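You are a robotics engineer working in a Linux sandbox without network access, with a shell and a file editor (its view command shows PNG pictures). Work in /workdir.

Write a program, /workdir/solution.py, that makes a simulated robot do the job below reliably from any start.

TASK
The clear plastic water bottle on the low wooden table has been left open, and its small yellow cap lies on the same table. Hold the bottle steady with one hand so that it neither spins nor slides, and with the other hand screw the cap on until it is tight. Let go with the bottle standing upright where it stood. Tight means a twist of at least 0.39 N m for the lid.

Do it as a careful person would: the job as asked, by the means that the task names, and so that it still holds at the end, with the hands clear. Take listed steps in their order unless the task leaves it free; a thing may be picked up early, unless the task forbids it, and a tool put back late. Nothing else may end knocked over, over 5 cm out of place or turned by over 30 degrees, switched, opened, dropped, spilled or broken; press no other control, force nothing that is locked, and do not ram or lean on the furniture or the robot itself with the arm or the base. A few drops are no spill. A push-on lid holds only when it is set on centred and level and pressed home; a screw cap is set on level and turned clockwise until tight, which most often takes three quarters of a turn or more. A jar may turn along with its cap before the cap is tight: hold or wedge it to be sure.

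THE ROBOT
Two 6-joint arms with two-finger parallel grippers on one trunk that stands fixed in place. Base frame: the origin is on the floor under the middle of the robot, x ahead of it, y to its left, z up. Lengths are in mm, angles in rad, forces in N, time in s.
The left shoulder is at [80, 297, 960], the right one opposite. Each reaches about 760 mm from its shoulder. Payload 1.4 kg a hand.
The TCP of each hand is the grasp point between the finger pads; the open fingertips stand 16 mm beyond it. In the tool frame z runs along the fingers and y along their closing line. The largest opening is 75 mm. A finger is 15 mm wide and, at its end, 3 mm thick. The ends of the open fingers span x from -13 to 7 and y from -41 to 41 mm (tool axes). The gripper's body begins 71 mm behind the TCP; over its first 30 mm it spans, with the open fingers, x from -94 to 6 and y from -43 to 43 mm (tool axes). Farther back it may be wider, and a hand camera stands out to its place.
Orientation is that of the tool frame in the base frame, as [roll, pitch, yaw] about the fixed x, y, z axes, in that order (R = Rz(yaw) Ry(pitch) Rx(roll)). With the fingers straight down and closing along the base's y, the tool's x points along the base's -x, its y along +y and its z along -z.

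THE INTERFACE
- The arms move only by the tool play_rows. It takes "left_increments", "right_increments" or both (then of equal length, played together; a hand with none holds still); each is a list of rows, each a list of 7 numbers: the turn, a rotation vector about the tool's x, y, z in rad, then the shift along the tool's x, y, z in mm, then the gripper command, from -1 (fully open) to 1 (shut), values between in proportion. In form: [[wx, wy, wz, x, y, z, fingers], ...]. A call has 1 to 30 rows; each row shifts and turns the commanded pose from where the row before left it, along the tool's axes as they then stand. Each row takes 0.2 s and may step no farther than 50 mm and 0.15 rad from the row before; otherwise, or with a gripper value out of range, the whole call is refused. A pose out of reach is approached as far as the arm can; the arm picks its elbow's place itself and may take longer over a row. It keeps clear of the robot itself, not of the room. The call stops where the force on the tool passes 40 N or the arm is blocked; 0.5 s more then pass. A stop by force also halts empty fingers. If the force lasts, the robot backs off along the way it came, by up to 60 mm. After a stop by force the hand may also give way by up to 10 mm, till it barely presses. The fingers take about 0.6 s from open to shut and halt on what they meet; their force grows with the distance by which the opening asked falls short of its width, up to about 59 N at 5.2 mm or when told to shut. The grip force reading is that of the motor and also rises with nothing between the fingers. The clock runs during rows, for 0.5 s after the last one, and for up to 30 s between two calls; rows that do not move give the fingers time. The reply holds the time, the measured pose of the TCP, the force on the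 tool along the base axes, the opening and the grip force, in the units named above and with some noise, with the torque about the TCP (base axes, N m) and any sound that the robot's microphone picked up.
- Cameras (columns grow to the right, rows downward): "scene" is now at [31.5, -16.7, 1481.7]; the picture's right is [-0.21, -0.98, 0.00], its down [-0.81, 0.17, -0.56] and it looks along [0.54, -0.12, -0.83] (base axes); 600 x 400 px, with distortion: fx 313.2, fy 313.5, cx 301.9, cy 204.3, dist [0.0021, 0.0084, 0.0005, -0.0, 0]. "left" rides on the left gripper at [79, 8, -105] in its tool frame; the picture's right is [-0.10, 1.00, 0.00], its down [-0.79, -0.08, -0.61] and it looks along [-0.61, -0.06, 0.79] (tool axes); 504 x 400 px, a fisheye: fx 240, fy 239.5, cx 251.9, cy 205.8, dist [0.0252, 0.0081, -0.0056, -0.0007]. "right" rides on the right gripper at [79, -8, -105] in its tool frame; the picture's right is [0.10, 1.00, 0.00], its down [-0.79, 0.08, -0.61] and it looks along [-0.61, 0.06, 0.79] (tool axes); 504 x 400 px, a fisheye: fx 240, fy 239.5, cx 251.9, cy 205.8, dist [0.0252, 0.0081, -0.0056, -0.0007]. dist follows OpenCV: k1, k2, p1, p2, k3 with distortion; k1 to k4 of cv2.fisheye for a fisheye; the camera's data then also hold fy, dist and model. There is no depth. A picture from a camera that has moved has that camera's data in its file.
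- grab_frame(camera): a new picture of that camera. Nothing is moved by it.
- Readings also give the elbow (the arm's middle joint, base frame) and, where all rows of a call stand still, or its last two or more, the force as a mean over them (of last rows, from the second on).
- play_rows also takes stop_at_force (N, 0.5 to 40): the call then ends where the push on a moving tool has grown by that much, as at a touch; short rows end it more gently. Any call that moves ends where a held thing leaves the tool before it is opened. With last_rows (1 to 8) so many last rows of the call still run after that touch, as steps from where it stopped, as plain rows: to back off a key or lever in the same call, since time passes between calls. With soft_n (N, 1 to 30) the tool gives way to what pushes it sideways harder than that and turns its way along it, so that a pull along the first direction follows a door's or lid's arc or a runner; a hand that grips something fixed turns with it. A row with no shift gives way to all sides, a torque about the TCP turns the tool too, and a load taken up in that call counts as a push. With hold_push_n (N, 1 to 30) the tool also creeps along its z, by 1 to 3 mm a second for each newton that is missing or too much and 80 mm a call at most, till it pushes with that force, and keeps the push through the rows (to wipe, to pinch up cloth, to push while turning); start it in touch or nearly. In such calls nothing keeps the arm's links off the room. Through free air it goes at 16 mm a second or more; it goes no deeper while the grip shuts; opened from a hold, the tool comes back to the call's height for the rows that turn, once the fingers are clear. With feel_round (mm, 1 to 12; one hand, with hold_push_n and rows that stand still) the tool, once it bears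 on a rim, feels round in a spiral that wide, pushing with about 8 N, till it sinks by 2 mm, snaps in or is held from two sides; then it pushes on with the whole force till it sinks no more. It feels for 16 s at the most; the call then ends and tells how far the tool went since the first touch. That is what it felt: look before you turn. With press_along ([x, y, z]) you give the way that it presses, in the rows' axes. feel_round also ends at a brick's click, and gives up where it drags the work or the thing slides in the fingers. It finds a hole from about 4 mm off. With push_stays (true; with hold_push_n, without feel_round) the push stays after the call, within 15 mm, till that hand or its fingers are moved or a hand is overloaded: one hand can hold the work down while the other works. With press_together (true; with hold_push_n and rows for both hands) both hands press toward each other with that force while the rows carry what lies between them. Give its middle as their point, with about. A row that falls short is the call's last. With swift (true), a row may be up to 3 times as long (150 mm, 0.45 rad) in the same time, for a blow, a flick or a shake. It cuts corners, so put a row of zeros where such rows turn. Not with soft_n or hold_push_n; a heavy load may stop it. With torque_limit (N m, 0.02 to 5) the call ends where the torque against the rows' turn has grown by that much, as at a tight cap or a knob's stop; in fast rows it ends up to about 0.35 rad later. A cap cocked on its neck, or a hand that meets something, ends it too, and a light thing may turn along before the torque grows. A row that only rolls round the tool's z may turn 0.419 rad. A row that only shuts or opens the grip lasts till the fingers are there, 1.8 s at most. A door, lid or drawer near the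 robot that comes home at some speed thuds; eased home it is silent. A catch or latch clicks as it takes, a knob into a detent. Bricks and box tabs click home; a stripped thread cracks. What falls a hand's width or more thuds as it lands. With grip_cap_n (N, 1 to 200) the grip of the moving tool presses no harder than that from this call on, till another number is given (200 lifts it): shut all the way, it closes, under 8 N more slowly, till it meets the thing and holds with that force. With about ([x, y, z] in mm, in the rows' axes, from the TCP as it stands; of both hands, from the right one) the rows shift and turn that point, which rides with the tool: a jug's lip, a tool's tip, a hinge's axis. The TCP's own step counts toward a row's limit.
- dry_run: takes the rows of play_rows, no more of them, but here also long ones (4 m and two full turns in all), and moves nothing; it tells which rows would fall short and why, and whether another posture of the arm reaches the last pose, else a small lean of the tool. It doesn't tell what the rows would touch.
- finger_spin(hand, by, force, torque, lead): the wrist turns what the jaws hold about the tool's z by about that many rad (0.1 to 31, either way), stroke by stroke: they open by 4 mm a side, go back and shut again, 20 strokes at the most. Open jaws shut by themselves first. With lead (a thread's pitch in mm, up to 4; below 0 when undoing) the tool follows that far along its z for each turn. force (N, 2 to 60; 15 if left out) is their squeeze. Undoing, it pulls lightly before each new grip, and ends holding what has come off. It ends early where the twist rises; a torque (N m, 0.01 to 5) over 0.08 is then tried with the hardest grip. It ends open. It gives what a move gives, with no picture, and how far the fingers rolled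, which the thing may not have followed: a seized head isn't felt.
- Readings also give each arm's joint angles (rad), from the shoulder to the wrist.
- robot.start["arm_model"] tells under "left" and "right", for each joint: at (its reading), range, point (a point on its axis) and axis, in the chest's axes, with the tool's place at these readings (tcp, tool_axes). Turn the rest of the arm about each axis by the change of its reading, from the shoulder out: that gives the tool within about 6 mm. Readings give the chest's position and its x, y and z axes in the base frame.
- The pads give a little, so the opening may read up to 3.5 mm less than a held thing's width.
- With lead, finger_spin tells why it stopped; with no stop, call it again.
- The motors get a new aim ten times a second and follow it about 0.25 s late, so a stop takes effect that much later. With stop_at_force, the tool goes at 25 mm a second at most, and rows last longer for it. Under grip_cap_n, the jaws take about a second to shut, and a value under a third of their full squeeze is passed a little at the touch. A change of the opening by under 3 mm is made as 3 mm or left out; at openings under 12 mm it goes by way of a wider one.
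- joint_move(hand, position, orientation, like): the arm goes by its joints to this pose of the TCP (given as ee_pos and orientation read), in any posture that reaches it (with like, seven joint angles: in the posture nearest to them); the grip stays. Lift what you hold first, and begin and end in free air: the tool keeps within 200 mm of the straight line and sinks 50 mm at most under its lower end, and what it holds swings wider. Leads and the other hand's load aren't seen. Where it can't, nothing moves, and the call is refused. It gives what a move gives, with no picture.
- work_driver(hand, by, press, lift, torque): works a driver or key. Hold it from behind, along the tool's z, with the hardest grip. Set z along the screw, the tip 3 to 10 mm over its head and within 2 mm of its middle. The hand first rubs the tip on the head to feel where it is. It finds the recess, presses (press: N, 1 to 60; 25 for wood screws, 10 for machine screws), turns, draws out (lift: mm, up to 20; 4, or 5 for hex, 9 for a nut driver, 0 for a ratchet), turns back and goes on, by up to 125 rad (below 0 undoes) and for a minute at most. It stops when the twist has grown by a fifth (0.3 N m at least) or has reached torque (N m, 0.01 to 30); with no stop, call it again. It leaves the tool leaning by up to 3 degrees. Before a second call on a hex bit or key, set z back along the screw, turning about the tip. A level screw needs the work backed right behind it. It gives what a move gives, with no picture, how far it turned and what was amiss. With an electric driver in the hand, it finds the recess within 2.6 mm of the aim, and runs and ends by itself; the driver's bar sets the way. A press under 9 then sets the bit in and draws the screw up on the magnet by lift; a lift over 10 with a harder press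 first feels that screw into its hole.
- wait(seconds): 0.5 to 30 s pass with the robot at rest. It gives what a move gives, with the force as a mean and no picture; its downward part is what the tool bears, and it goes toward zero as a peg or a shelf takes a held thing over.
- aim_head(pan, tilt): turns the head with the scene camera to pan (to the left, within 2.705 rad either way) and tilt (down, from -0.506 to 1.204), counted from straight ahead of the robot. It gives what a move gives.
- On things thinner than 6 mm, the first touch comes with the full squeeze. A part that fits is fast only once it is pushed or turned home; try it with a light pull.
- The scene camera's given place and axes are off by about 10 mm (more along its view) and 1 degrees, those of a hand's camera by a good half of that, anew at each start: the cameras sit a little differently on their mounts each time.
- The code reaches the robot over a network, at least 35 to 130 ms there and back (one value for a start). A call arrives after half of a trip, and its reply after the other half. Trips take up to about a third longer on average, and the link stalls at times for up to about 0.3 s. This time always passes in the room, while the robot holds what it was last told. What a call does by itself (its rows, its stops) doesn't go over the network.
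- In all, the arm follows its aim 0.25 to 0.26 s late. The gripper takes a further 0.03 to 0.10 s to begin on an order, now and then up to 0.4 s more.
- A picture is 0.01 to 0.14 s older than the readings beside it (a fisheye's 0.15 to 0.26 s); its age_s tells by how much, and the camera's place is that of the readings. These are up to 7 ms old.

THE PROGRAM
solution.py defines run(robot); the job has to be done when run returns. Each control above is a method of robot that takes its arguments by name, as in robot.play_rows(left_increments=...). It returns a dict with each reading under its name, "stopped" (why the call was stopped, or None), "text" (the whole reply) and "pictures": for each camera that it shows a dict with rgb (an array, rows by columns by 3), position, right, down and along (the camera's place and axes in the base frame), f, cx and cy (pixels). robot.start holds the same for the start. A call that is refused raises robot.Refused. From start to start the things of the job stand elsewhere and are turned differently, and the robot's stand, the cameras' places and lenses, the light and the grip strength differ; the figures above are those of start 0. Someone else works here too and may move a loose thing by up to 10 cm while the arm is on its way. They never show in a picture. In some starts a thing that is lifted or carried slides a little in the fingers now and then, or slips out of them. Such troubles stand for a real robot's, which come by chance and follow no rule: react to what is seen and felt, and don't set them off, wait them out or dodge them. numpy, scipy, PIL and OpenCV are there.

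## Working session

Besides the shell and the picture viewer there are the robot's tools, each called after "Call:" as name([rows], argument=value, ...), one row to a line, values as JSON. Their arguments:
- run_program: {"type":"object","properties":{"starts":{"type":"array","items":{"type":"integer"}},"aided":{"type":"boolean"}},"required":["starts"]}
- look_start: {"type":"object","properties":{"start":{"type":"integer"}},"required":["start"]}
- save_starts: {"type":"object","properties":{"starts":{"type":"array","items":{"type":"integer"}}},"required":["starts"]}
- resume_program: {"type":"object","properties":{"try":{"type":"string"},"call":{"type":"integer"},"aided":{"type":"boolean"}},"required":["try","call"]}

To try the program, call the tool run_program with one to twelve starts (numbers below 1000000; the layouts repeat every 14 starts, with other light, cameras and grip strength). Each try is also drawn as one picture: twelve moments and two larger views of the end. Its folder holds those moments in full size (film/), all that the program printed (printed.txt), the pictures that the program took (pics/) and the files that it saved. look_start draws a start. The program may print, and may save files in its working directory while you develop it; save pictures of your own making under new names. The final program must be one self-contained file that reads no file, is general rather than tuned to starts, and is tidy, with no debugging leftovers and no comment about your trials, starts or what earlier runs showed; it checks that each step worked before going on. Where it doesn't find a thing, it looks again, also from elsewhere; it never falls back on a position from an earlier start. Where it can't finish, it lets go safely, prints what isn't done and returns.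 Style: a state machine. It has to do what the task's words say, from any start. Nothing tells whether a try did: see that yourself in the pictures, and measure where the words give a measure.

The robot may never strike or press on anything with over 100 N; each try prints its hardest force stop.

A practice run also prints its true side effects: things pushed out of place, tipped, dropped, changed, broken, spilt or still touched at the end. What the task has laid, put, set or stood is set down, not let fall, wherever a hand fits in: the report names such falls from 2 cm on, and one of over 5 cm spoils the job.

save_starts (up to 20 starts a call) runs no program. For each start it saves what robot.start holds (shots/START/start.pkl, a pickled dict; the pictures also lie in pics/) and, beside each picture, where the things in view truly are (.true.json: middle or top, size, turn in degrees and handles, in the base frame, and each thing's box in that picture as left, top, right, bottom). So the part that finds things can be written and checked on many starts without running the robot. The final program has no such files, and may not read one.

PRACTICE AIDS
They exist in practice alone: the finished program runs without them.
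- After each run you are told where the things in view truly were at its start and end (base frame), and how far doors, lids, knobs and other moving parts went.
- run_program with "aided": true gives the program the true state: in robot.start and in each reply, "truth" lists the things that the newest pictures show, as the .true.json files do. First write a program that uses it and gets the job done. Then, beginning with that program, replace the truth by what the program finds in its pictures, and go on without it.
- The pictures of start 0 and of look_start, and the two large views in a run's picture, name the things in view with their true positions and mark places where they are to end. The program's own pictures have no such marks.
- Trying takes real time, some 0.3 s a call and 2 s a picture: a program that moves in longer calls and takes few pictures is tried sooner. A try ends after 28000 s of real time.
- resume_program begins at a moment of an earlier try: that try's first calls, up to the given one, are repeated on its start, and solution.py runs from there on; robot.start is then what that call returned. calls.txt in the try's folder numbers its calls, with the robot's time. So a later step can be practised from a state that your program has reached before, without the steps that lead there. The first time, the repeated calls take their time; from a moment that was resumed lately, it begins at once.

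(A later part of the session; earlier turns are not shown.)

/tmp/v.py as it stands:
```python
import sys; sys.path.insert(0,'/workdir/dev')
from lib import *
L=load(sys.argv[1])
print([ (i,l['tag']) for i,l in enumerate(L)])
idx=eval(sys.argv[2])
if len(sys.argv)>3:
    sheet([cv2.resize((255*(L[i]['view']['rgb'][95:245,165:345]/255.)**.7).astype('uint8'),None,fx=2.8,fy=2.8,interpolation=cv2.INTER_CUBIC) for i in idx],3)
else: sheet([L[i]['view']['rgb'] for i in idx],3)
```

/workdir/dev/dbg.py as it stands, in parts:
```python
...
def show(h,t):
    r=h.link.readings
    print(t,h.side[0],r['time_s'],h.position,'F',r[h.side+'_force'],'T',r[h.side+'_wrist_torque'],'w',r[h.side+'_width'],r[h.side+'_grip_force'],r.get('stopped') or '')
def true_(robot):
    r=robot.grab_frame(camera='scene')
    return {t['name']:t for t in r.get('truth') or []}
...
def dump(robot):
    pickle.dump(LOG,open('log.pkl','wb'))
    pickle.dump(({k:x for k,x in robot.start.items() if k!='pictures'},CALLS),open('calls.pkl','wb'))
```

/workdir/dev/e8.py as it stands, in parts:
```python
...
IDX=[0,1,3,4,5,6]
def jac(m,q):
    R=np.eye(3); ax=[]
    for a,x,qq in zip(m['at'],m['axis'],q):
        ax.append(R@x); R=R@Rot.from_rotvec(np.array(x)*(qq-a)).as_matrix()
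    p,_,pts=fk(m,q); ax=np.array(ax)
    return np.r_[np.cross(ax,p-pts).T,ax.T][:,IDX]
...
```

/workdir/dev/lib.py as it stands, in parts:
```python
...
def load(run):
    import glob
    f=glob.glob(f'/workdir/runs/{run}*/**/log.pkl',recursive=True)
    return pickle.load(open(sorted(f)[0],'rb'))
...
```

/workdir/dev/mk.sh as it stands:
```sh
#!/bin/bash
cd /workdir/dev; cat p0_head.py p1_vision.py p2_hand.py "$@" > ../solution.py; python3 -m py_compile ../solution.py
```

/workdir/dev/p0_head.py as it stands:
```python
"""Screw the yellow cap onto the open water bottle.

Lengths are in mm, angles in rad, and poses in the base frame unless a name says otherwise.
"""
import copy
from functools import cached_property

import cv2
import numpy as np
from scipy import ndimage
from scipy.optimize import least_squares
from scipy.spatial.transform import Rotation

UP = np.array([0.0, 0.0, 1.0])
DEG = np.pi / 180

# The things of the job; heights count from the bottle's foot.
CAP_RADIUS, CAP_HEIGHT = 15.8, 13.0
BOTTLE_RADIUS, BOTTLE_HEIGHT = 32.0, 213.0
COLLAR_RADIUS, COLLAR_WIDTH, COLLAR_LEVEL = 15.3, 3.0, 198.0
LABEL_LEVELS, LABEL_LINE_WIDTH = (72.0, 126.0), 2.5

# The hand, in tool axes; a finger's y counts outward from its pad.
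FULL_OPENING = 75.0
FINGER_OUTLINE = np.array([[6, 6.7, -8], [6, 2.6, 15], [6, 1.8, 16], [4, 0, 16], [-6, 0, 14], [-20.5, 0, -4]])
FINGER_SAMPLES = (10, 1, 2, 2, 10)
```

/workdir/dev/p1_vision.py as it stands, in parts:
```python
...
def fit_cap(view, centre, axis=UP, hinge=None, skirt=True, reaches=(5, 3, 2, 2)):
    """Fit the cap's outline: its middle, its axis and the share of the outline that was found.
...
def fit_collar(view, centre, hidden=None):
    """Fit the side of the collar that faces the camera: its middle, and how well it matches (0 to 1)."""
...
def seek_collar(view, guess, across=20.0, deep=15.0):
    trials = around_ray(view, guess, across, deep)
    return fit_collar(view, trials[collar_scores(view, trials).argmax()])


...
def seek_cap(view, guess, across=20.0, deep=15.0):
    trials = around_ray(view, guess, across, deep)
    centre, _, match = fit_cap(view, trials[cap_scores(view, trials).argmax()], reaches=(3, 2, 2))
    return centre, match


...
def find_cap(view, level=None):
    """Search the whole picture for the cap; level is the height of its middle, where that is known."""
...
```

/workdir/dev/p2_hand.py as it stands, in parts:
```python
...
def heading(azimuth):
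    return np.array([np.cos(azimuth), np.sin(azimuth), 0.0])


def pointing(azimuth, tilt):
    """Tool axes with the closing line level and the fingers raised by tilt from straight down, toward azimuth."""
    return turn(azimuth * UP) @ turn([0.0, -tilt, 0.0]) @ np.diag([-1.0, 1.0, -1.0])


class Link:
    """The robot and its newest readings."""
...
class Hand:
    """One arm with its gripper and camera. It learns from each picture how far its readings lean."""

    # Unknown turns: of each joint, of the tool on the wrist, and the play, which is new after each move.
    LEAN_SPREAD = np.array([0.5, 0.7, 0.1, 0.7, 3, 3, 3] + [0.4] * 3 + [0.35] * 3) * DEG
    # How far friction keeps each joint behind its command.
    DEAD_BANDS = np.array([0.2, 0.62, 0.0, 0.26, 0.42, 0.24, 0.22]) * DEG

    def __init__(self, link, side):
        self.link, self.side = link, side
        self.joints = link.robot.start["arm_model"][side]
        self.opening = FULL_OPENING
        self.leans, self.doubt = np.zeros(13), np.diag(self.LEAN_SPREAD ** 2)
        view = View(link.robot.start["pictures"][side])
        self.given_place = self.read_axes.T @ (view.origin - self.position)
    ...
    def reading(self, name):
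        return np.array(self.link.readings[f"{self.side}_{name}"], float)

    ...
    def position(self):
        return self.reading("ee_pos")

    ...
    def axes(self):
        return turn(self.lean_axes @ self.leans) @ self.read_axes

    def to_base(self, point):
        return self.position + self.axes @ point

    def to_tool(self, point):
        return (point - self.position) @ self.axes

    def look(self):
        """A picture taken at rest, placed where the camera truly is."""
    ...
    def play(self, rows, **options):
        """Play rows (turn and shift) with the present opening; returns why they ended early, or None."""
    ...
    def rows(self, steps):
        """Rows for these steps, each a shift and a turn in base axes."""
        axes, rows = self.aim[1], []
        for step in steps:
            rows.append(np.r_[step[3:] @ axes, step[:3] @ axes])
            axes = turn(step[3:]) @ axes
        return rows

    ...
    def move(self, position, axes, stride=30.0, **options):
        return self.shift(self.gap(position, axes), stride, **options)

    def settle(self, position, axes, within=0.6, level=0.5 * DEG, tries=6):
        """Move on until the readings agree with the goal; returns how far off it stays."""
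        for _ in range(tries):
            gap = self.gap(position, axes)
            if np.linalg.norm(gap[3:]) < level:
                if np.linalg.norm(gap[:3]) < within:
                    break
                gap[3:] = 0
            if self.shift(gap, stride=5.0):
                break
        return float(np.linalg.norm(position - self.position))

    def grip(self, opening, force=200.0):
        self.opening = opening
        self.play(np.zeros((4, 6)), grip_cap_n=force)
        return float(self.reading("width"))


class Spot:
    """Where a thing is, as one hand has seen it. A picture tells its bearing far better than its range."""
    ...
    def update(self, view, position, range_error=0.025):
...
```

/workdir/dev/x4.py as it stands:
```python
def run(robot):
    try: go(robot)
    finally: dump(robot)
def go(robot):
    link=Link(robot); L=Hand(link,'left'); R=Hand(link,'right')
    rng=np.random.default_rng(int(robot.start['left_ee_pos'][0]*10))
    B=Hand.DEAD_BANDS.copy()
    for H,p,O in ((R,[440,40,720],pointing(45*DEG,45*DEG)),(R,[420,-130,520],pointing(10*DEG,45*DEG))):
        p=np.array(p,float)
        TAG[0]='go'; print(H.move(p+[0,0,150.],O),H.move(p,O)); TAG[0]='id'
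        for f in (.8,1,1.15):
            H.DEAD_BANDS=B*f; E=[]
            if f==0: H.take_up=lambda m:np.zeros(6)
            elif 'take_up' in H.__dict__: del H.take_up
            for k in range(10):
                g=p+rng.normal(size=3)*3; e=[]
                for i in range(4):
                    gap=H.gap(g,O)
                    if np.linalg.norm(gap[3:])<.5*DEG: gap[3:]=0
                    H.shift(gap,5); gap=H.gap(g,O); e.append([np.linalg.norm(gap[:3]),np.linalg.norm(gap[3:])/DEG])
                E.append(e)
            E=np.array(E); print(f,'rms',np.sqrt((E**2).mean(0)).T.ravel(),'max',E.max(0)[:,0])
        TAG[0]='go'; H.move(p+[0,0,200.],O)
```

```bash
cd /workdir/dev; cat > /tmp/q2.py <<'E'
import sys; sys.path.insert(0,'/workdir/dev')
from e8 import *
for run in ('008_start13','008_start3','006_start13'):
  st,C=pickle.load(open(f'/workdir/runs/{run}/calls.pkl','rb'))
  for i,c in enumerate(C):
    if 'reach' in c[3]['text']:
        print(run,i,len(c[2].get('right_increments',[])),c[3]['time_s']-(C[i-1][3]['time_s'] if i else 0),[l for l in c[3]['text'].split('\n') if 'reach' in l],[k for k in c[3] if 'reach' in k],c[3]['stopped'])
        if i>130: break
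E
python3 /tmp/q2.py | cut -c1-420 | head -14
```

```text
008_start13 122 8 2.1999999999999886 ['right hand out of reach, approached as far as the arm can: row 8 (row 8: the arm would meet the other arm; short by 5.0 mm and 0.0 rad)'] ['right hand out of reach, approached as far as the arm can'] None
006_start13 72 6 0.7999999999999972 ["right hand out of reach, approached as far as the arm can: row 1 (row 1: the arm would meet the robot's body; short by 10.0 mm and 0.0 rad)"] ['right hand out of reach, approached as far as the arm can'] None
006_start13 81 1 0.6999999999999886 ["right hand out of reach, approached as far as the arm can: row 1 (row 1: the arm would meet the robot's body; short by 4.0 mm and 0.017 rad)"] ['right hand out of reach, approached as far as the arm can'] None
006_start13 82 1 0.8000000000000114 ["right hand out of reach, approached as far as the arm can: row 1 (row 1: the arm would meet the robot's body; short by 4.0 mm and 0.017 rad)"] ['right hand out of reach, approached as far as the arm can'] None
006_start13 83 1 0.7999999999999972 ["right hand out of reach, approached as far as the arm can: row 1 (row 1: the arm would meet the robot's body; short by 4.0 mm and 0.017 rad)"] ['right hand out of reach, approached as far as the arm can'] None
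006_start13 84 1 0.7999999999999972 ["right hand out of reach, approached as far as the arm can: row 1 (row 1: the arm would meet the robot's body; short by 4.0 mm and 0.017 rad)"] ['right hand out of reach, approached as far as the arm can'] None
006_start13 100 1 0.7999999999999972 ["right hand out of reach, approached as far as the arm can: row 1 (row 1: the arm would meet the robot's body; short by 3.0 mm and 0.017 rad)"] ['right hand out of reach, approached as far as the arm can'] None
006_start13 101 1 0.7999999999999972 ["right hand out of reach, approached as far as the arm can: row 1 (row 1: the arm would meet the robot's body; short by 3.0 mm and 0.017 rad)"] ['right hand out of reach, approached as far as the arm can'] None
006_start13 117 1 0.7999999999999972 ["right hand out of reach, approached as far as the arm can: row 1 (row 1: the arm would meet the robot's body; short by 3.0 mm and 0.017 rad)"] ['right hand out of reach, approached as far as the arm can'] None
006_start13 118 1 0.7000000000000028 ["right hand out of reach, approached as far as the arm can: row 1 (row 1: the arm would meet the robot's body; short by 5.0 mm and 0.017 rad)"] ['right hand out of reach, approached as far as the arm can'] None
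006_start13 126 1 0.7999999999999972 ["right hand out of reach, approached as far as the arm can: row 1 (row 1: the arm would meet the robot's body; short by 5.0 mm and 0.017 rad)"] ['right hand out of reach, approached as far as the arm can'] None
006_start13 127 1 0.7999999999999972 ["right hand out of reach, approached as far as the arm can: row 1 (row 1: the arm would meet the robot's body; short by 6.0 mm and 0.017 rad)"] ['right hand out of reach, approached as far as the arm can'] None
```

```bash
cd /workdir/dev; cat > /tmp/q2.py <<'E'
import sys; sys.path.insert(0,'/workdir/dev')
from e8 import *
st,C=pickle.load(open(f'/workdir/runs/008_start13/calls.pkl','rb'))
for i in (121,122,123):
    r=C[i][3]; print(i,{k:r[k] for k in r if any(x in k for x in('pos','force','orient')) and 'grip' not in k and 'chest' not in k})
print({k:st[k] for k in st if 'ee_pos' in k})
E
python3 /tmp/q2.py | cut -c1-420
```

```text
121 {'left_ee_pos': [370.3, 135.3, 882.0], 'left_orientation': [3.122, -0.007, -3.14], 'left_force': [1.0, -0.5, -1.4], 'right_ee_pos': [436.4, 40.9, 717.4], 'right_orientation': [-3.133, 0.784, -2.353], 'right_force': [-2.0, -2.4, 0.6]}
122 {'left_ee_pos': [366.3, 118.4, 906.1], 'left_orientation': [-3.056, 0.001, 3.119], 'left_force': [-4.9, 0.2, 6.8], 'right_ee_pos': [422.3, -1.7, 847.6], 'right_orientation': [-3.075, 0.551, -2.369], 'right_force': [3.0, 1.2, -16.1]}
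123 {'left_ee_pos': [371.6, 128.9, 893.8], 'left_orientation': [-3.129, 0.016, 3.122], 'left_force': [-0.4, -0.6, 2.7], 'right_ee_pos': [471.7, -45.6, 725.9], 'right_orientation': [2.833, 0.942, 3.138], 'right_force': [-0.8, 0.1, 2.5]}
{'left_ee_pos': [371.7, 133.6, 885.4], 'right_ee_pos': [356.0, -172.1, 830.8]}
```

```bash
cd /workdir/dev; python3 - <<'E'
s=open('p2_hand.py').read()
s=s.replace("        axes, rows = self.aim[1], []\n","        axes, rows = self.read_axes, []\n")
open('p2_hand.py','w').write(s)
s=open('x4.py').read()
s=s.replace("        TAG[0]='go'; H.move(p+[0,0,200.],O)\n","").replace("print(H.move(p+[0,0,150.],O),H.move(p,O))","print(H.move(np.r_[p[:2],730],O),H.move(p,O))")
s=s.replace("    B=Hand","    L.move(L.position+[0,150,0],L.axes)\n    B=Hand").replace("(.8,1,1.15)","(.7,.85,1)")
open('x4.py','w').write(s)
E
./mk.sh dbg.py x4.py
```

```text
(no output)
```

Call:
run_program(starts=[13,3], aided=true)

```text
start 13: the program ran to its end; ended at 258 s after 245 calls; force stops 0; side effects: none; picture: runs/009_start13/film.png
truly, at the start (base frame, mm): water bottle middle [450.0, 70.0, 556.0], turned 69.0 degrees; lid middle [440.0, -120.0, 456.0], turned 180.0 degrees; storage bin lid middle [722.0, -85.0, 645.0], turned 180.0 degrees; printer front door middle [411.0, -555.0, 598.0], turned to -0.0 degrees (shut 0.0, open 88.0)
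truly, at the end (base frame, mm): water bottle middle [450.0, 70.0, 556.0], turned 69.0 degrees; lid middle [440.0, -120.0, 456.0], turned 180.0 degrees; storage bin middle [722.0, -85.0, 550.0], turned 180.0 degrees; catalog middle [524.0, -258.0, 263.0], turned 177.0 degrees; paper bundle middle [720.0, -206.0, 515.0], turned -91.0 degrees; paper bundle middle [723.0, -205.0, 540.0], turned -89.0 degrees; paper bundle middle [725.0, -205.0, 490.0], turned -89.0 degrees; paper bundle middle [722.0, -204.0, 465.0], turned -89.0 degrees; paper bundle middle [723.0, -207.0, 564.0], turned -88.0 degrees; document envelope middle [534.0, -264.0, 250.0], turned 178.0 degrees; magazine middle [525.0, -256.0, 240.0], turned -179.0 degrees; storage bin lid middle [722.0, -85.0, 645.0], turned 180.0 degrees; document envelope middle [527.0, -261.0, 230.0], turned 179.0 degrees; paper bundle middle [720.0, 36.0, 525.0], turned -90.0 degrees; paper bundle middle [721.0, 38.0, 546.0], turned -90.0 degrees; paper bundle middle [722.0, 39.0, 485.0], turned -90.0 degrees
truly, parts that move: printer front door turns from 0 (shut) to 88 (open) degrees: -0 at the start, -0 to -0 on the way, -0 at the end; printer paper tray slides from 0 (shut) to 290 (open) mm: 0 at the start, 0 to 0 on the way, 0 at the end
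None None
0.7 rms [5.4  2.72 1.47 1.49 0.58 0.56 0.38 0.55] max [9.46 5.3  2.27 2.73]
0.85 rms [3.3  2.46 1.53 1.28 0.47 0.5  0.34 0.38] max [4.5  4.53 2.85 1.63]
1 rms [3.   1.57 1.62 1.32 0.45 0.29 0.43 0.39] max [6.32 2.5  3.04 2.22]
None None
0.7 rms [2.84 1.23 1.28 1.26 0.44 0.37 0.47 0.34] max [6.06 3.02 2.84 2.07]
0.85 rms [2.42 1.44 1.46 1.07 0.52 0.34 0.41 0.38] max [4.38 2.46 3.48 2.26]
1 rms [2.49 1.94 1.85 1.24 0.51 0.38 0.45 0.4 ] max [5.21 4.24 3.01 2.25]

start 3: the program ran to its end; ended at 271 s after 245 calls; force stops 0; side effects: none; picture: runs/009_start3/film.png
truly, at the start (base frame, mm): water bottle middle [491.0, 176.0, 556.0], turned 158.0 degrees; lid middle [490.0, -70.0, 456.0], turned 180.0 degrees; storage bin lid middle [772.0, -35.0, 645.0], turned 180.0 degrees
truly, at the end (base frame, mm): water bottle middle [491.0, 176.0, 556.0], turned 158.0 degrees; lid middle [490.0, -70.0, 456.0], turned 180.0 degrees; catalog middle [574.0, -208.0, 263.0], turned 177.0 degrees; document envelope middle [584.0, -214.0, 250.0], turned 178.0 degrees; magazine middle [575.0, -206.0, 240.0], turned -179.0 degrees; paper bundle middle [770.0, -156.0, 515.0], turned -91.0 degrees; paper bundle middle [773.0, -155.0, 540.0], turned -89.0 degrees; paper bundle middle [773.0, -157.0, 564.0], turned -88.0 degrees; document envelope middle [577.0, -211.0, 230.0], turned 179.0 degrees; paper bundle middle [775.0, -155.0, 490.0], turned -89.0 degrees; paper bundle middle [772.0, -154.0, 465.0], turned -89.0 degrees; storage bin middle [772.0, -35.0, 550.0], turned 180.0 degrees; manual middle [578.0, -210.0, 217.0], turned -179.0 degrees; storage bin lid middle [772.0, -35.0, 645.0], turned 180.0 degrees; printer front door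 middle [461.0, -505.0, 598.0], turned to -0.0 degrees (shut 0.0, open 88.0); paper bundle middle [770.0, 86.0, 525.0], turned -90.0 degrees
truly, parts that move: printer front door turns from 0 (shut) to 88 (open) degrees: -0 at the start, -0 to -0 on the way, -0 at the end; printer paper tray slides from 0 (shut) to 290 (open) mm: 0 at the start, 0 to 0 on the way, 0 at the end
None None
0.7 rms [4.66 1.83 1.68 1.76 0.59 0.39 0.38 0.39] max [10.18  2.99  2.71  3.38]
0.85 rms [3.59 1.62 1.56 1.36 0.54 0.41 0.42 0.4 ] max [5.57 2.78 2.56 3.18]
1 rms [3.56 2.4  1.34 1.74 0.56 0.38 0.35 0.33] max [4.19 3.88 2.3  3.81]
None None
0.7 rms [3.26 1.16 1.65 1.48 0.5  0.32 0.37 0.36] max [7.36 2.34 3.2  3.  ]
0.85 rms [2.81 2.49 2.87 1.7  0.47 0.43 0.38 0.32] max [7.71 4.66 5.27 3.  ]
1 rms [3.19 3.36 2.96 2.07 0.57 0.47 0.42 0.36] max [7.83 6.65 6.33 3.88]
```

```bash
cd /workdir/dev; sed -i 's/np.array(\[0.2, 0.62, 0.0, 0.26, 0.42, 0.24, 0.22\])/np.array([0.18, 0.56, 0.0, 0.23, 0.37, 0.21, 0.19])/; s/within=0.6, level=0.5 \* DEG, tries=6/within=1.2, level=0.6 * DEG, tries=7/' p2_hand.py
cat > x5.py <<'E'
def run(robot):
    try: go(robot)
    finally: dump(robot)
BOT=[(477,97),(430,140),(413,29),(491,176),(495,-17),(450,32),(512,77),(451,23),(457,117),(483,121),(466,29),(466,-34),(447,155),(450,70)]
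def short(robot,t):
    T=true_(robot); f=lambda n:(T[n]['centre'],T[n]['yaw'],T[n]['tilt']) if n in T else None
    print('  TRUE',t,f('lid'),f('water bottle'))
def go(robot):
    link=Link(robot); L=Hand(link,'left'); R=Hand(link,'right')
    T={t['name']:np.array(t['centre']) for t in robot.start['truth'] if 'centre' in t}
    N=np.r_[T['water bottle'][:2],648]
    TAG[0]='start'; vl=L.look(); vr=R.look()
    c,m,_=find_cap(vr); cap=Spot(c,100); cap.update(vr,c); c2,m,_=find_cap(vl); cap.update(vl,c2)
    TAG[0]='lookout'; print(L.move(cap.position+[-80,340,290],pointing(-70*DEG,45*DEG))); v=L.look()
    az=-68*DEG; O=pointing(az,65*DEG); h=heading(az)
    neck=Spot(N,20); TAG[0]='bottle'
    for d,z in ((150,70),(150,-10),(120,-100)):
        e=L.move(neck.position-h*d+z*UP,O); v=L.look(); c,m=seek_collar(v,neck.position); neck.update(v,c); print('collar',e,c,round(m,2),neck.position)
    G=neck.position-h*5-UP*(COLLAR_LEVEL-70)
    L.move(G-h*60,O); L.settle(G-h*55,O,1.5); TAG[0]='pre'; L.look()
    L.move(G,O,stride=10); L.settle(G,O,1.5); TAG[0]='at'; L.look()
    L.grip(0,35); show(L,'held'); TAG[0]='held'; L.look(); short(robot,'held')
    az=20*DEG; O=pointing(az,45*DEG); h=heading(az); TAG[0]='cap'
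    R.opening=48
    for d,z in ((30,230),(10,110),(0,50)):
        e=R.move(cap.position-h*d+z*UP,O); v=R.look(); c,m=seek_cap(v,cap.position); cap.update(v,c); print('cap',e,c,m,cap.position)
    corner=np.array([6,0,16.])
    def goal(up): return cap.position+UP*(up-CAP_HEIGHT/2)-O@corner
    R.settle(goal(18),O,2); v=R.look(); c,m=seek_cap(v,cap.position,6,8); cap.update(v,c); print('cap',c,m,cap.position)
    R.settle(goal(2.5),O); show(R,'down')
    v=R.look(); c,_,m=fit_cap(v,cap.position); cap.update(v,c); print('cap',c,m,'tool',R.to_tool(c),R.to_tool(cap.position))
    R.grip(0,40); held=R.to_tool(cap.position); held[1]=0; show(R,'grip'); TAG[0]='gripped'; v=R.look(); short(robot,'gripped')
    R.move(R.position+UP*30,O); TAG[0]='lifted'; v=R.look(); short(robot,'lifted')
    R.move(np.r_[R.position[:2],neck.position[2]+80],O)
    az=45*DEG; O=pointing(az,45*DEG); h=heading(az); TAG[0]='neck'
    nk=Spot(neck.position,20)
    for z in (100,65,40):
        e=R.move(nk.position+UP*z-O@held,O); v=R.look(); c,m=seek_collar(v,nk.position); nk.update(v,c); print('collar',e,c,round(m,2),nk.position)
    for z in (25,24):
        d=R.settle(nk.position+UP*z-O@held,O); v=R.look(); c,m=fit_collar(v,nk.position); nk.update(v,c); print('collar',round(d,1),c,round(m,2),nk.position)
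    short(robot,'hover'); print('   over collar',R.to_base(held)-nk.position)
    down=(-UP@R.read_axes)
    R.settle(nk.position+UP*19-O@held,O,tries=2); TAG[0]='lower'; v=R.look(); print('   over collar',R.to_base(held)-nk.position); short(robot,'lower')
    e=R.play(np.zeros((10,6)),hold_push_n=8,press_along=down.tolist(),feel_round=5); show(R,'felt'); print([l for l in link.readings['text'].split('\n') if not l.startswith(('left_','right_','chest','time','right joints'))])
    v=R.look(); print('   over collar',R.to_base(held)-nk.position); short(robot,'felt')
    def azim(): z=R.axes[:,2]; return np.arctan2(z[1],z[0])
    for k in range(9):
        TAG[0]='stroke'; e=None; tq=[]
        while azim()>20*DEG and not e and len(tq)<6:
            down=-UP@R.read_axes; n=int(np.ceil(min(azim()-15*DEG,24*DEG)/(4*DEG)))
            e=R.play([np.r_[down*4*DEG,0,0,0]]*n,about=held.tolist(),torque_limit=0.6,hold_push_n=4,press_along=down.tolist())
            tq.append((round(azim()/DEG),float(R.reading('wrist_torque')[2]),float(L.reading('wrist_torque')[2])))
        print('stroke',k,tq,e,R.reading('force')); TAG[0]='turned'; v=R.look(); short(robot,'turned')
        if e: break
        cp=Spot(R.to_base(held),2)
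        R.grip(46); TAG[0]='open'; v=R.look(); c,_,m=fit_cap(v,cp.position); cp.update(v,c)
        R.move(R.position+UP*20,R.axes)
        for az in (50,80):
            O=pointing(az*DEG,45*DEG); R.move(cp.position+UP*(20+2.5-CAP_HEIGHT/2)-O@corner,O); v=R.look(); c,m=seek_cap(v,cp.position,6,8); cp.update(v,c)
        R.settle(cp.position+UP*(3-CAP_HEIGHT/2)-O@corner,O); v=R.look(); c,_,m=fit_cap(v,cp.position); cp.update(v,c); print('  regrasp',m,R.to_tool(c),R.to_tool(cp.position))
        R.grip(0,60); held=R.to_tool(cp.position); held[1]=0
    print([l for l in link.readings['text'].split('\n') if not l.startswith(('left_','right_','chest','time','right joints'))])
    R.grip(46); TAG[0]='open'; R.look(); R.move(R.position+UP*60,R.axes); L.grip(75); L.move(L.position-heading(-68*DEG)*100,L.axes); short(robot,'end')
E
./mk.sh dbg.py x5.py
```

```text
(no output)
```

Call:
run_program(starts=[13], aided=true)

```text
start 13: the program ran to its end; ended at 300 s after 268 calls; force stops 2, the hardest at 41 N; side effects: water bottle was pushed out of place; paper bin lid is still touched; picture: runs/010_start13/film.png
truly, at the start (base frame, mm): water bottle middle [450.0, 70.0, 556.0], turned 69.0 degrees; lid middle [440.0, -120.0, 456.0], turned 180.0 degrees; storage bin lid middle [722.0, -85.0, 645.0], turned 180.0 degrees; printer front door middle [411.0, -555.0, 598.0], turned to -0.0 degrees (shut 0.0, open 88.0)
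truly, at the end (base frame, mm): water bottle middle [493.0, 128.0, 556.0], turned 81.0 degrees; lid middle [493.0, 128.0, 663.0], turned 179.0 degrees; paper bundle middle [720.0, 37.0, 525.0], turned -90.0 degrees; paper bundle middle [722.0, 38.0, 546.0], turned -90.0 degrees; paper bundle middle [725.0, 39.0, 506.0], turned -91.0 degrees; paper bundle middle [722.0, 39.0, 485.0], turned -90.0 degrees; paper bundle middle [724.0, 38.0, 566.0], turned -88.0 degrees; paper bundle middle [723.0, 37.0, 463.0], turned -89.0 degrees; storage bin middle [722.0, -85.0, 550.0], turned 180.0 degrees; storage bin lid middle [724.0, -83.0, 646.0], turned 180.0 degrees; paper bundle middle [720.0, -206.0, 515.0], turned -91.0 degrees; paper bundle middle [723.0, -205.0, 540.0], turned -89.0 degrees; paper bundle middle [723.0, -207.0, 564.0], turned -88.0 degrees; paper bundle middle [725.0, -205.0, 490.0], turned -89.0 degrees; paper bundle middle [722.0, -204.0, 465.0], turned -89.0 degrees
truly, parts that move: printer front door turns from 0 (shut) to 88 (open) degrees: -0 at the start, -0 to -0 on the way, -0 at the end; printer paper tray slides from 0 (shut) to 290 (open) mm: 0 at the start, 0 to 0 on the way, 0 at the end
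hover ([448.0, 68.0, 673.0], -156.0, 1) ([451.0, 70.0, 556.0], 69.0, 0)
   over collar [-0.16  0.23 23.49]
   over collar [ 0.02  0.51 19.14]
  TRUE lower ([449.0, 69.0, 669.0], -156.0, 1) ([451.0, 70.0, 556.0], 69.0, 0)
felt r 96.8 [445.9  68.8 676.8] F [-0.2, 2.4, 9.5] T [-0.25, 0.11, -0.08] w 30.3 32.0 
['the right tool went since the first touch: [0.2, -2.6, -0.2]']
   over collar [ 2.94 -3.49 12.36]
  TRUE felt ([452.0, 69.0, 663.0], -155.0, 0) ([452.0, 70.0, 557.0], 69.0, 0)
stroke 0 [(22, 0.13, 0.0), (14, 0.1, 0.06)] None [-0.2 -0.4 10.2]
  TRUE turned ([450.0, 67.0, 663.0], 171.0, 1) ([451.0, 68.0, 557.0], 68.0, 1)
  regrasp 0.3625 [-0.02 -0.14 15.01] [ 2.14 -0.21 12.66]
stroke 1 [(56, 0.08, -0.01), (31, 0.04, 0.04), (15, 0.06, 0.04)] None [-0.7 -2.8  3.2]
  TRUE turned ([451.0, 69.0, 663.0], 159.0, 0) ([451.0, 69.0, 557.0], 67.0, 0)
  regrasp 0.15 [-2.67  3.15 20.52] [ 1.3   2.42 15.18]
stroke 2 [(63, 0.05, -0.05), (36, 0.03, -0.03), (9, 0.03, -0.07)] None [-1.3 -7.2  5. ]
  TRUE turned ([450.0, 77.0, 663.0], 166.0, 2) ([450.0, 73.0, 557.0], 67.0, 2)
  regrasp 0.2375 [-4.76 -5.   11.94] [-5.17 -5.47 12.47]
stroke 3 [(55, 0.07, 0.03), (29, 0.07, -0.06), (12, -0.01, -0.04)] None [ 1.  -0.9  0.5]
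  TRUE turned ([459.0, 82.0, 663.0], 169.0, 0) ([459.0, 82.0, 557.0], 70.0, 0)
  regrasp 0.1375 [-0.43 -1.37 16.35] [ 0.9  -1.02 14.55]
stroke 4 [(55, 0.1, -0.01), (28, 0.07, 0.0), (11, 0.23, -0.16)] None [-5.6 -6.8  7. ]
  TRUE turned ([465.0, 90.0, 663.0], 171.0, 0) ([465.0, 90.0, 556.0], 72.0, 0)
  regrasp 0.025 [ 8.84 -0.63  7.43] [ 5.92 -0.11 11.83]
stroke 5 [(56, 0.05, -0.05), (31, 0.11, -0.08), (13, 0.32, -0.27)] None [-4.6 -6.8  7.9]
  TRUE turned ([469.0, 95.0, 663.0], 172.0, 0) ([469.0, 95.0, 557.0], 73.0, 0)
  regrasp 0.35 [25.27  4.83 35.67] [28.85  4.61 25.23]
stroke 6 [(56, 0.08, 0.01), (32, 0.15, 0.02), (10, 0.14, 0.1)] None [-3.8 -5.9  6.5]
  TRUE turned ([471.0, 102.0, 663.0], 172.0, 0) ([470.0, 102.0, 557.0], 74.0, 0)
  regrasp 0.0 [26.64  9.75 11.44] [26.16  9.39 13.39]
stroke 7 [(59, 0.31, 0.17), (36, -0.01, 0.18)] stopped in row 6 (right hand): the force on the tool passed its limit at 40 N (the readings are from after the stop); the commanded pose is now the measured one [-1.1 -0.5  0.1]
  TRUE turned ([493.0, 128.0, 663.0], -180.0, 0) ([493.0, 128.0, 556.0], 82.0, 0)
['hardest press of base, trunk or arm so far: 43 N', 'stops so far: 4, the hardest at 41 N']
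  TRUE end ([493.0, 128.0, 663.0], 179.0, 0) ([493.0, 128.0, 556.0], 81.0, 0)
```

```bash
cd /workdir/dev; python3 /tmp/v.py 010_start13 "[21,22,23,24,25,26,27,28,29]" z
```

```text
[(0, 'start'), (1, 'start'), (2, 'lookout'), (3, 'bottle'), (4, 'bottle'), (5, 'bottle'), (6, 'pre'), (7, 'at'), (8, 'held'), (9, 'cap'), (10, 'cap'), (11, 'cap'), (12, 'cap'), (13, 'cap'), (14, 'gripped'), (15, 'lifted'), (16, 'neck'), (17, 'neck'), (18, 'neck'), (19, 'neck'), (20, 'neck'), (21, 'lower'), (22, 'lower'), (23, 'turned'), (24, 'open'), (25, 'open'), (26, 'open'), (27, 'open'), (28, 'turned'), (29, 'open'), (30, 'open'), (31, 'open'), (32, 'open'), (33, 'turned'), (34, 'open'), (35, 'open'), (36, 'open'), (37, 'open'), (38, 'turned'), (39, 'open'), (40, 'open'), (41, 'open'), (42, 'open'), (43, 'turned'), (44, 'open'), (45, 'open'), (46, 'open'), (47, 'open'), (48, 'turned'), (49, 'open'), (50, 'open'), (51, 'open'), (52, 'open'), (53, 'turned'), (54, 'open'), (55, 'open'), (56, 'open'), (57, 'open'), (58, 'turned'), (59, 'open')]
```

View /tmp/a.png

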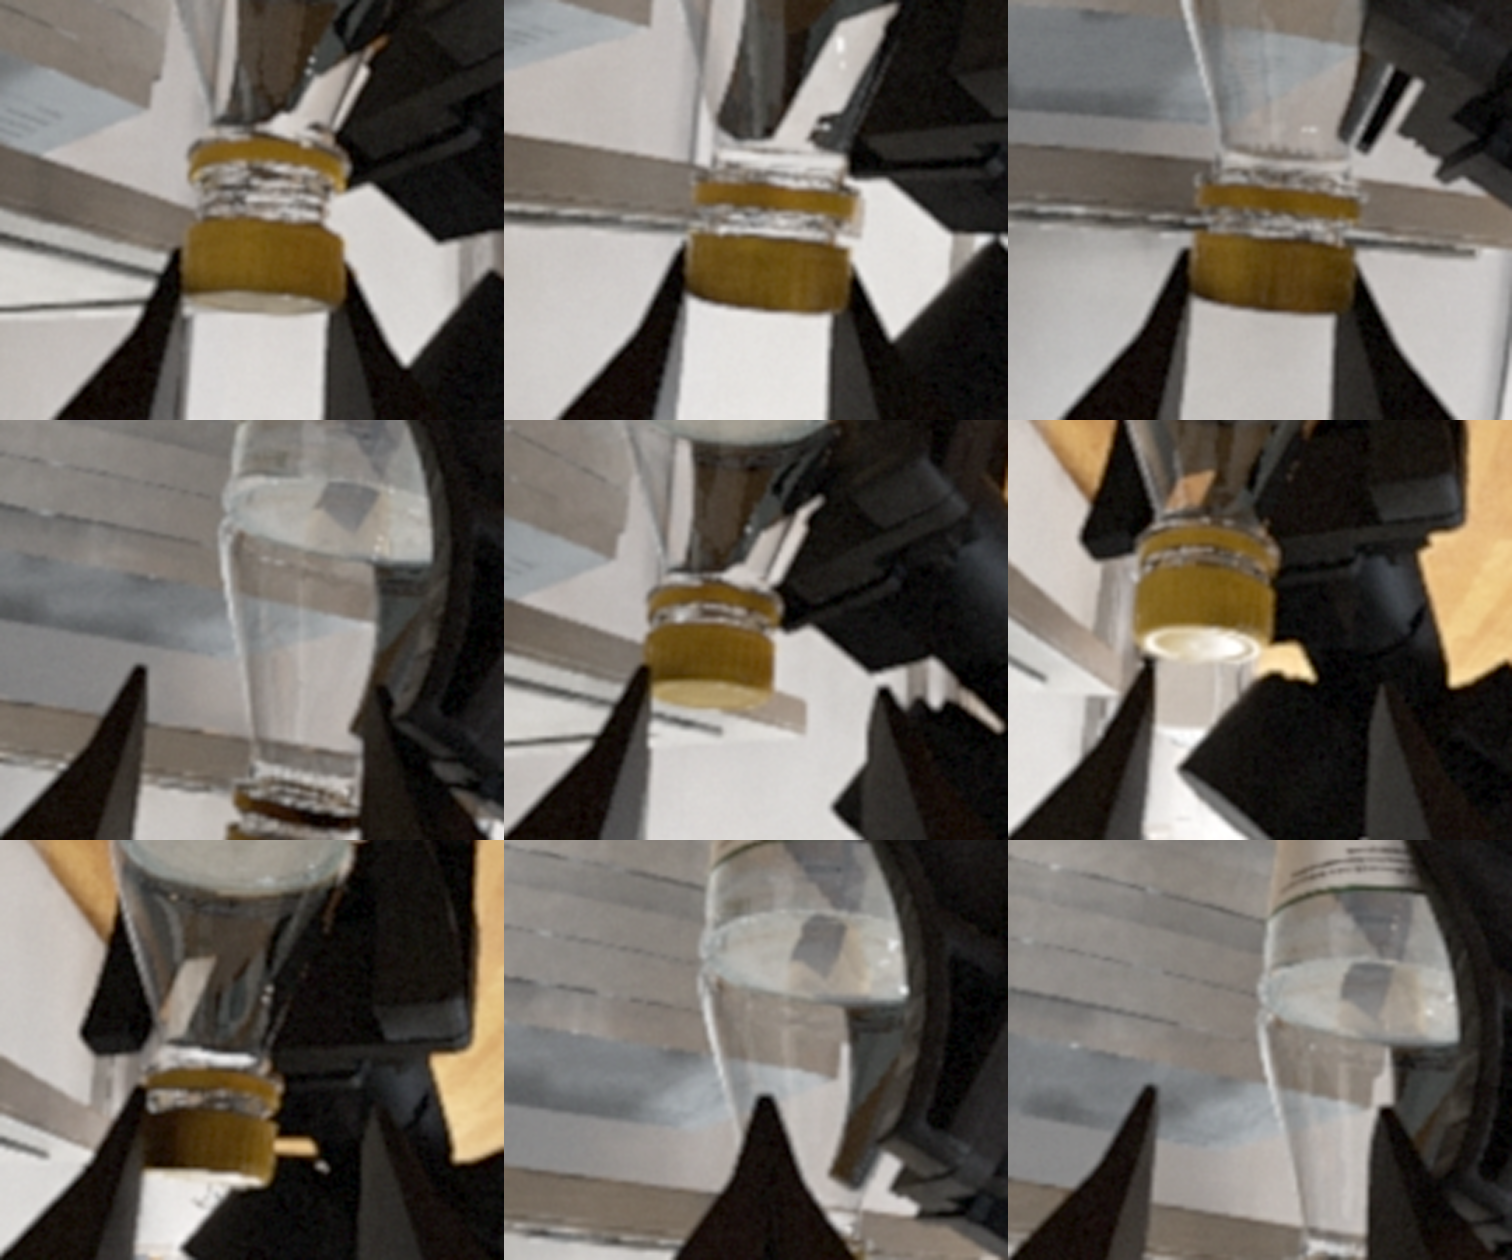

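```bash
cd /workdir/dev; cat > /tmp/q2.py <<'E'
import sys; sys.path.insert(0,'/workdir/dev')
from e8 import *
np.set_printoptions(precision=2,suppress=True,linewidth=200,formatter={'float':lambda x:f'{x:6.2f}'})
st,C=pickle.load(open(f'/workdir/runs/010_start13/calls.pkl','rb')); h='right'; m=st['arm_model'][h]
def tau(r): return jac(m,r[h+'_joint angles']).T@np.r_[np.array(r.get(h+'_mean force',r[h+'_force']))/1000,r[h+'_wrist_torque']]
for i,c in enumerate(C):
    a=c[2]
    if 'feel_round' in a or ('right_increments' in a and c[0] in('turned','open') and 'grip_cap_n' in a and a['grip_cap_n']>100):
        r0,r1=C[i-1][3],c[3]; dq=np.degrees(np.array(r1[h+'_joint angles'])-r0[h+'_joint angles'])[IDX]
        print(i,'feel' if 'feel_round' in a else 'open','dp',np.array(r1[h+'_ee_pos'])-r0[h+'_ee_pos'],'F',r0[h+'_force'],r1[h+'_force']); print('    dq',dq,'tau0',tau(r0),'tau1',tau(r1))
i=[i for i,c in enumerate(C) if 'feel_round' in c[2]][0]
for c in C[i-1:i+6]:
    r=c[3]; print(c[1],r['time_s'],r[h+'_ee_pos'],r[h+'_orientation'],r[h+'_force'],r[h+'_wrist_torque'])
E
python3 /tmp/q2.py
```

```text
56 feel dp [  1.30  -5.90  -8.30] F [0.5, 0.0, 1.2] [-0.2, 2.4, 9.5]
    dq [ -1.32   4.58   8.82 -26.47  -2.58  -1.09] tau0 [ -0.28  -1.12  -0.78  -0.35   0.10  -0.02] tau1 [ -0.04  -4.55  -1.52  -1.30  -0.00  -0.00]
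61 open dp [-23.00 -23.80 -35.90] F [-0.4, -0.7, 9.7] [-1.3, 1.5, 4.5]
    dq [  0.23   2.23   0.80   4.98  -0.17   0.52] tau0 [  0.04  -4.61  -2.26  -1.37   0.32  -0.05] tau1 [  0.35  -2.49  -1.27  -0.75  -0.00   0.08]
79 open dp [ -2.00 -10.80  -5.30] F [-2.3, -2.7, 2.9] [-1.9, -3.4, 2.4]
    dq [ -0.11   0.23  -0.06   2.12   1.43  -0.11] tau0 [ -0.41  -0.33   0.67   0.23   0.26  -0.10] tau1 [ -0.63  -0.42   0.81   0.34   0.35  -0.16]
99 open dp [  8.20 -15.60  -0.80] F [-1.6, -6.0, 5.5] [-0.6, -9.0, 6.4]
    dq [ -0.80   0.17   0.40   0.52   3.27   0.23] tau0 [ -1.40  -0.70   1.01   0.33   0.60  -0.05] tau1 [ -2.38  -0.86   1.11   0.22   0.98   0.02]
118 open dp [ 10.20 -15.40   0.40] F [1.8, -1.8, 3.3] [-0.4, -6.8, 6.7]
    dq [ -1.20   0.00   0.29   0.29   2.86   0.46] tau0 [ -0.87  -0.97  -0.03  -0.07   0.40  -0.08] tau1 [ -2.22  -1.24   0.49  -0.11   0.79   0.03]
138 open dp [ 12.10 -12.30   3.50] F [-4.3, -6.9, 7.6] [-5.1, -10.0, 9.2]
    dq [ -1.20  -0.11  -0.11   0.00   2.64   0.17] tau0 [ -0.44  -0.68   1.54   0.34   0.47  -0.18] tau1 [ -1.63  -0.93   1.86   0.22   0.65  -0.06]
158 open dp [  4.20 -10.60  -2.50] F [-6.1, -7.6, 10.8] [-2.7, -8.9, 7.8]
    dq [ -0.97   0.00  -0.17   1.55   0.74   0.29] tau0 [ -0.43  -1.24   1.34  -0.23   0.30   0.06] tau1 [ -1.60  -0.58   1.55   0.23   0.72   0.04]
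175 open dp [  9.30 -13.40   2.50] F [-1.6, -6.1, 4.8] [0.6, -6.1, 4.3]
    dq [ -0.74   0.06   0.00   0.00   3.61   0.46] tau0 [ -1.53  -0.44   0.95   0.12   0.58  -0.00] tau1 [ -2.28  -0.74   0.43  -0.15   0.71   0.13]
188 open dp [  9.90 -15.70  -0.90] F [-1.6, 0.7, 0.0] [-6.1, -12.3, 7.9]
    dq [ -1.72   0.00   1.15  -1.60   0.80   0.80] tau0 [ -0.16   0.21   0.24   0.04   0.01  -0.02] tau1 [ -1.76  -0.12   0.90  -0.78  -0.11   0.22]
wait 78.8 [444.6, 74.7, 685.1] [3.079, 0.82, -2.404] [0.5, 0.0, 1.2] [-0.07, 0.04, -0.02]
play_rows 96.8 [445.9, 68.8, 676.8] [3.058, 1.049, -2.395] [-0.2, 2.4, 9.5] [-0.25, 0.11, -0.08]
wait 97.9 [445.9, 68.7, 676.8] [3.058, 1.049, -2.393] [-0.7, 2.7, 9.5] [-0.27, 0.03, -0.13]
play_rows 99.9 [444.3, 70.7, 675.2] [3.023, 1.037, -2.856] [1.8, 1.8, 7.3] [-0.03, -0.1, 0.13]
play_rows 100.9 [443.8, 70.7, 673.8] [3.018, 1.032, -3.011] [-0.2, -0.4, 10.2] [-0.08, 0.04, 0.1]
wait 102.0 [443.8, 70.8, 673.9] [3.018, 1.032, -3.011] [-0.4, -0.7, 9.7] [-0.02, 0.04, 0.1]
play_rows 103.8 [420.8, 47.0, 638.0] [-3.117, 0.921, -2.885] [-1.3, 1.5, 4.5] [0.11, 0.09, 0.07]
```

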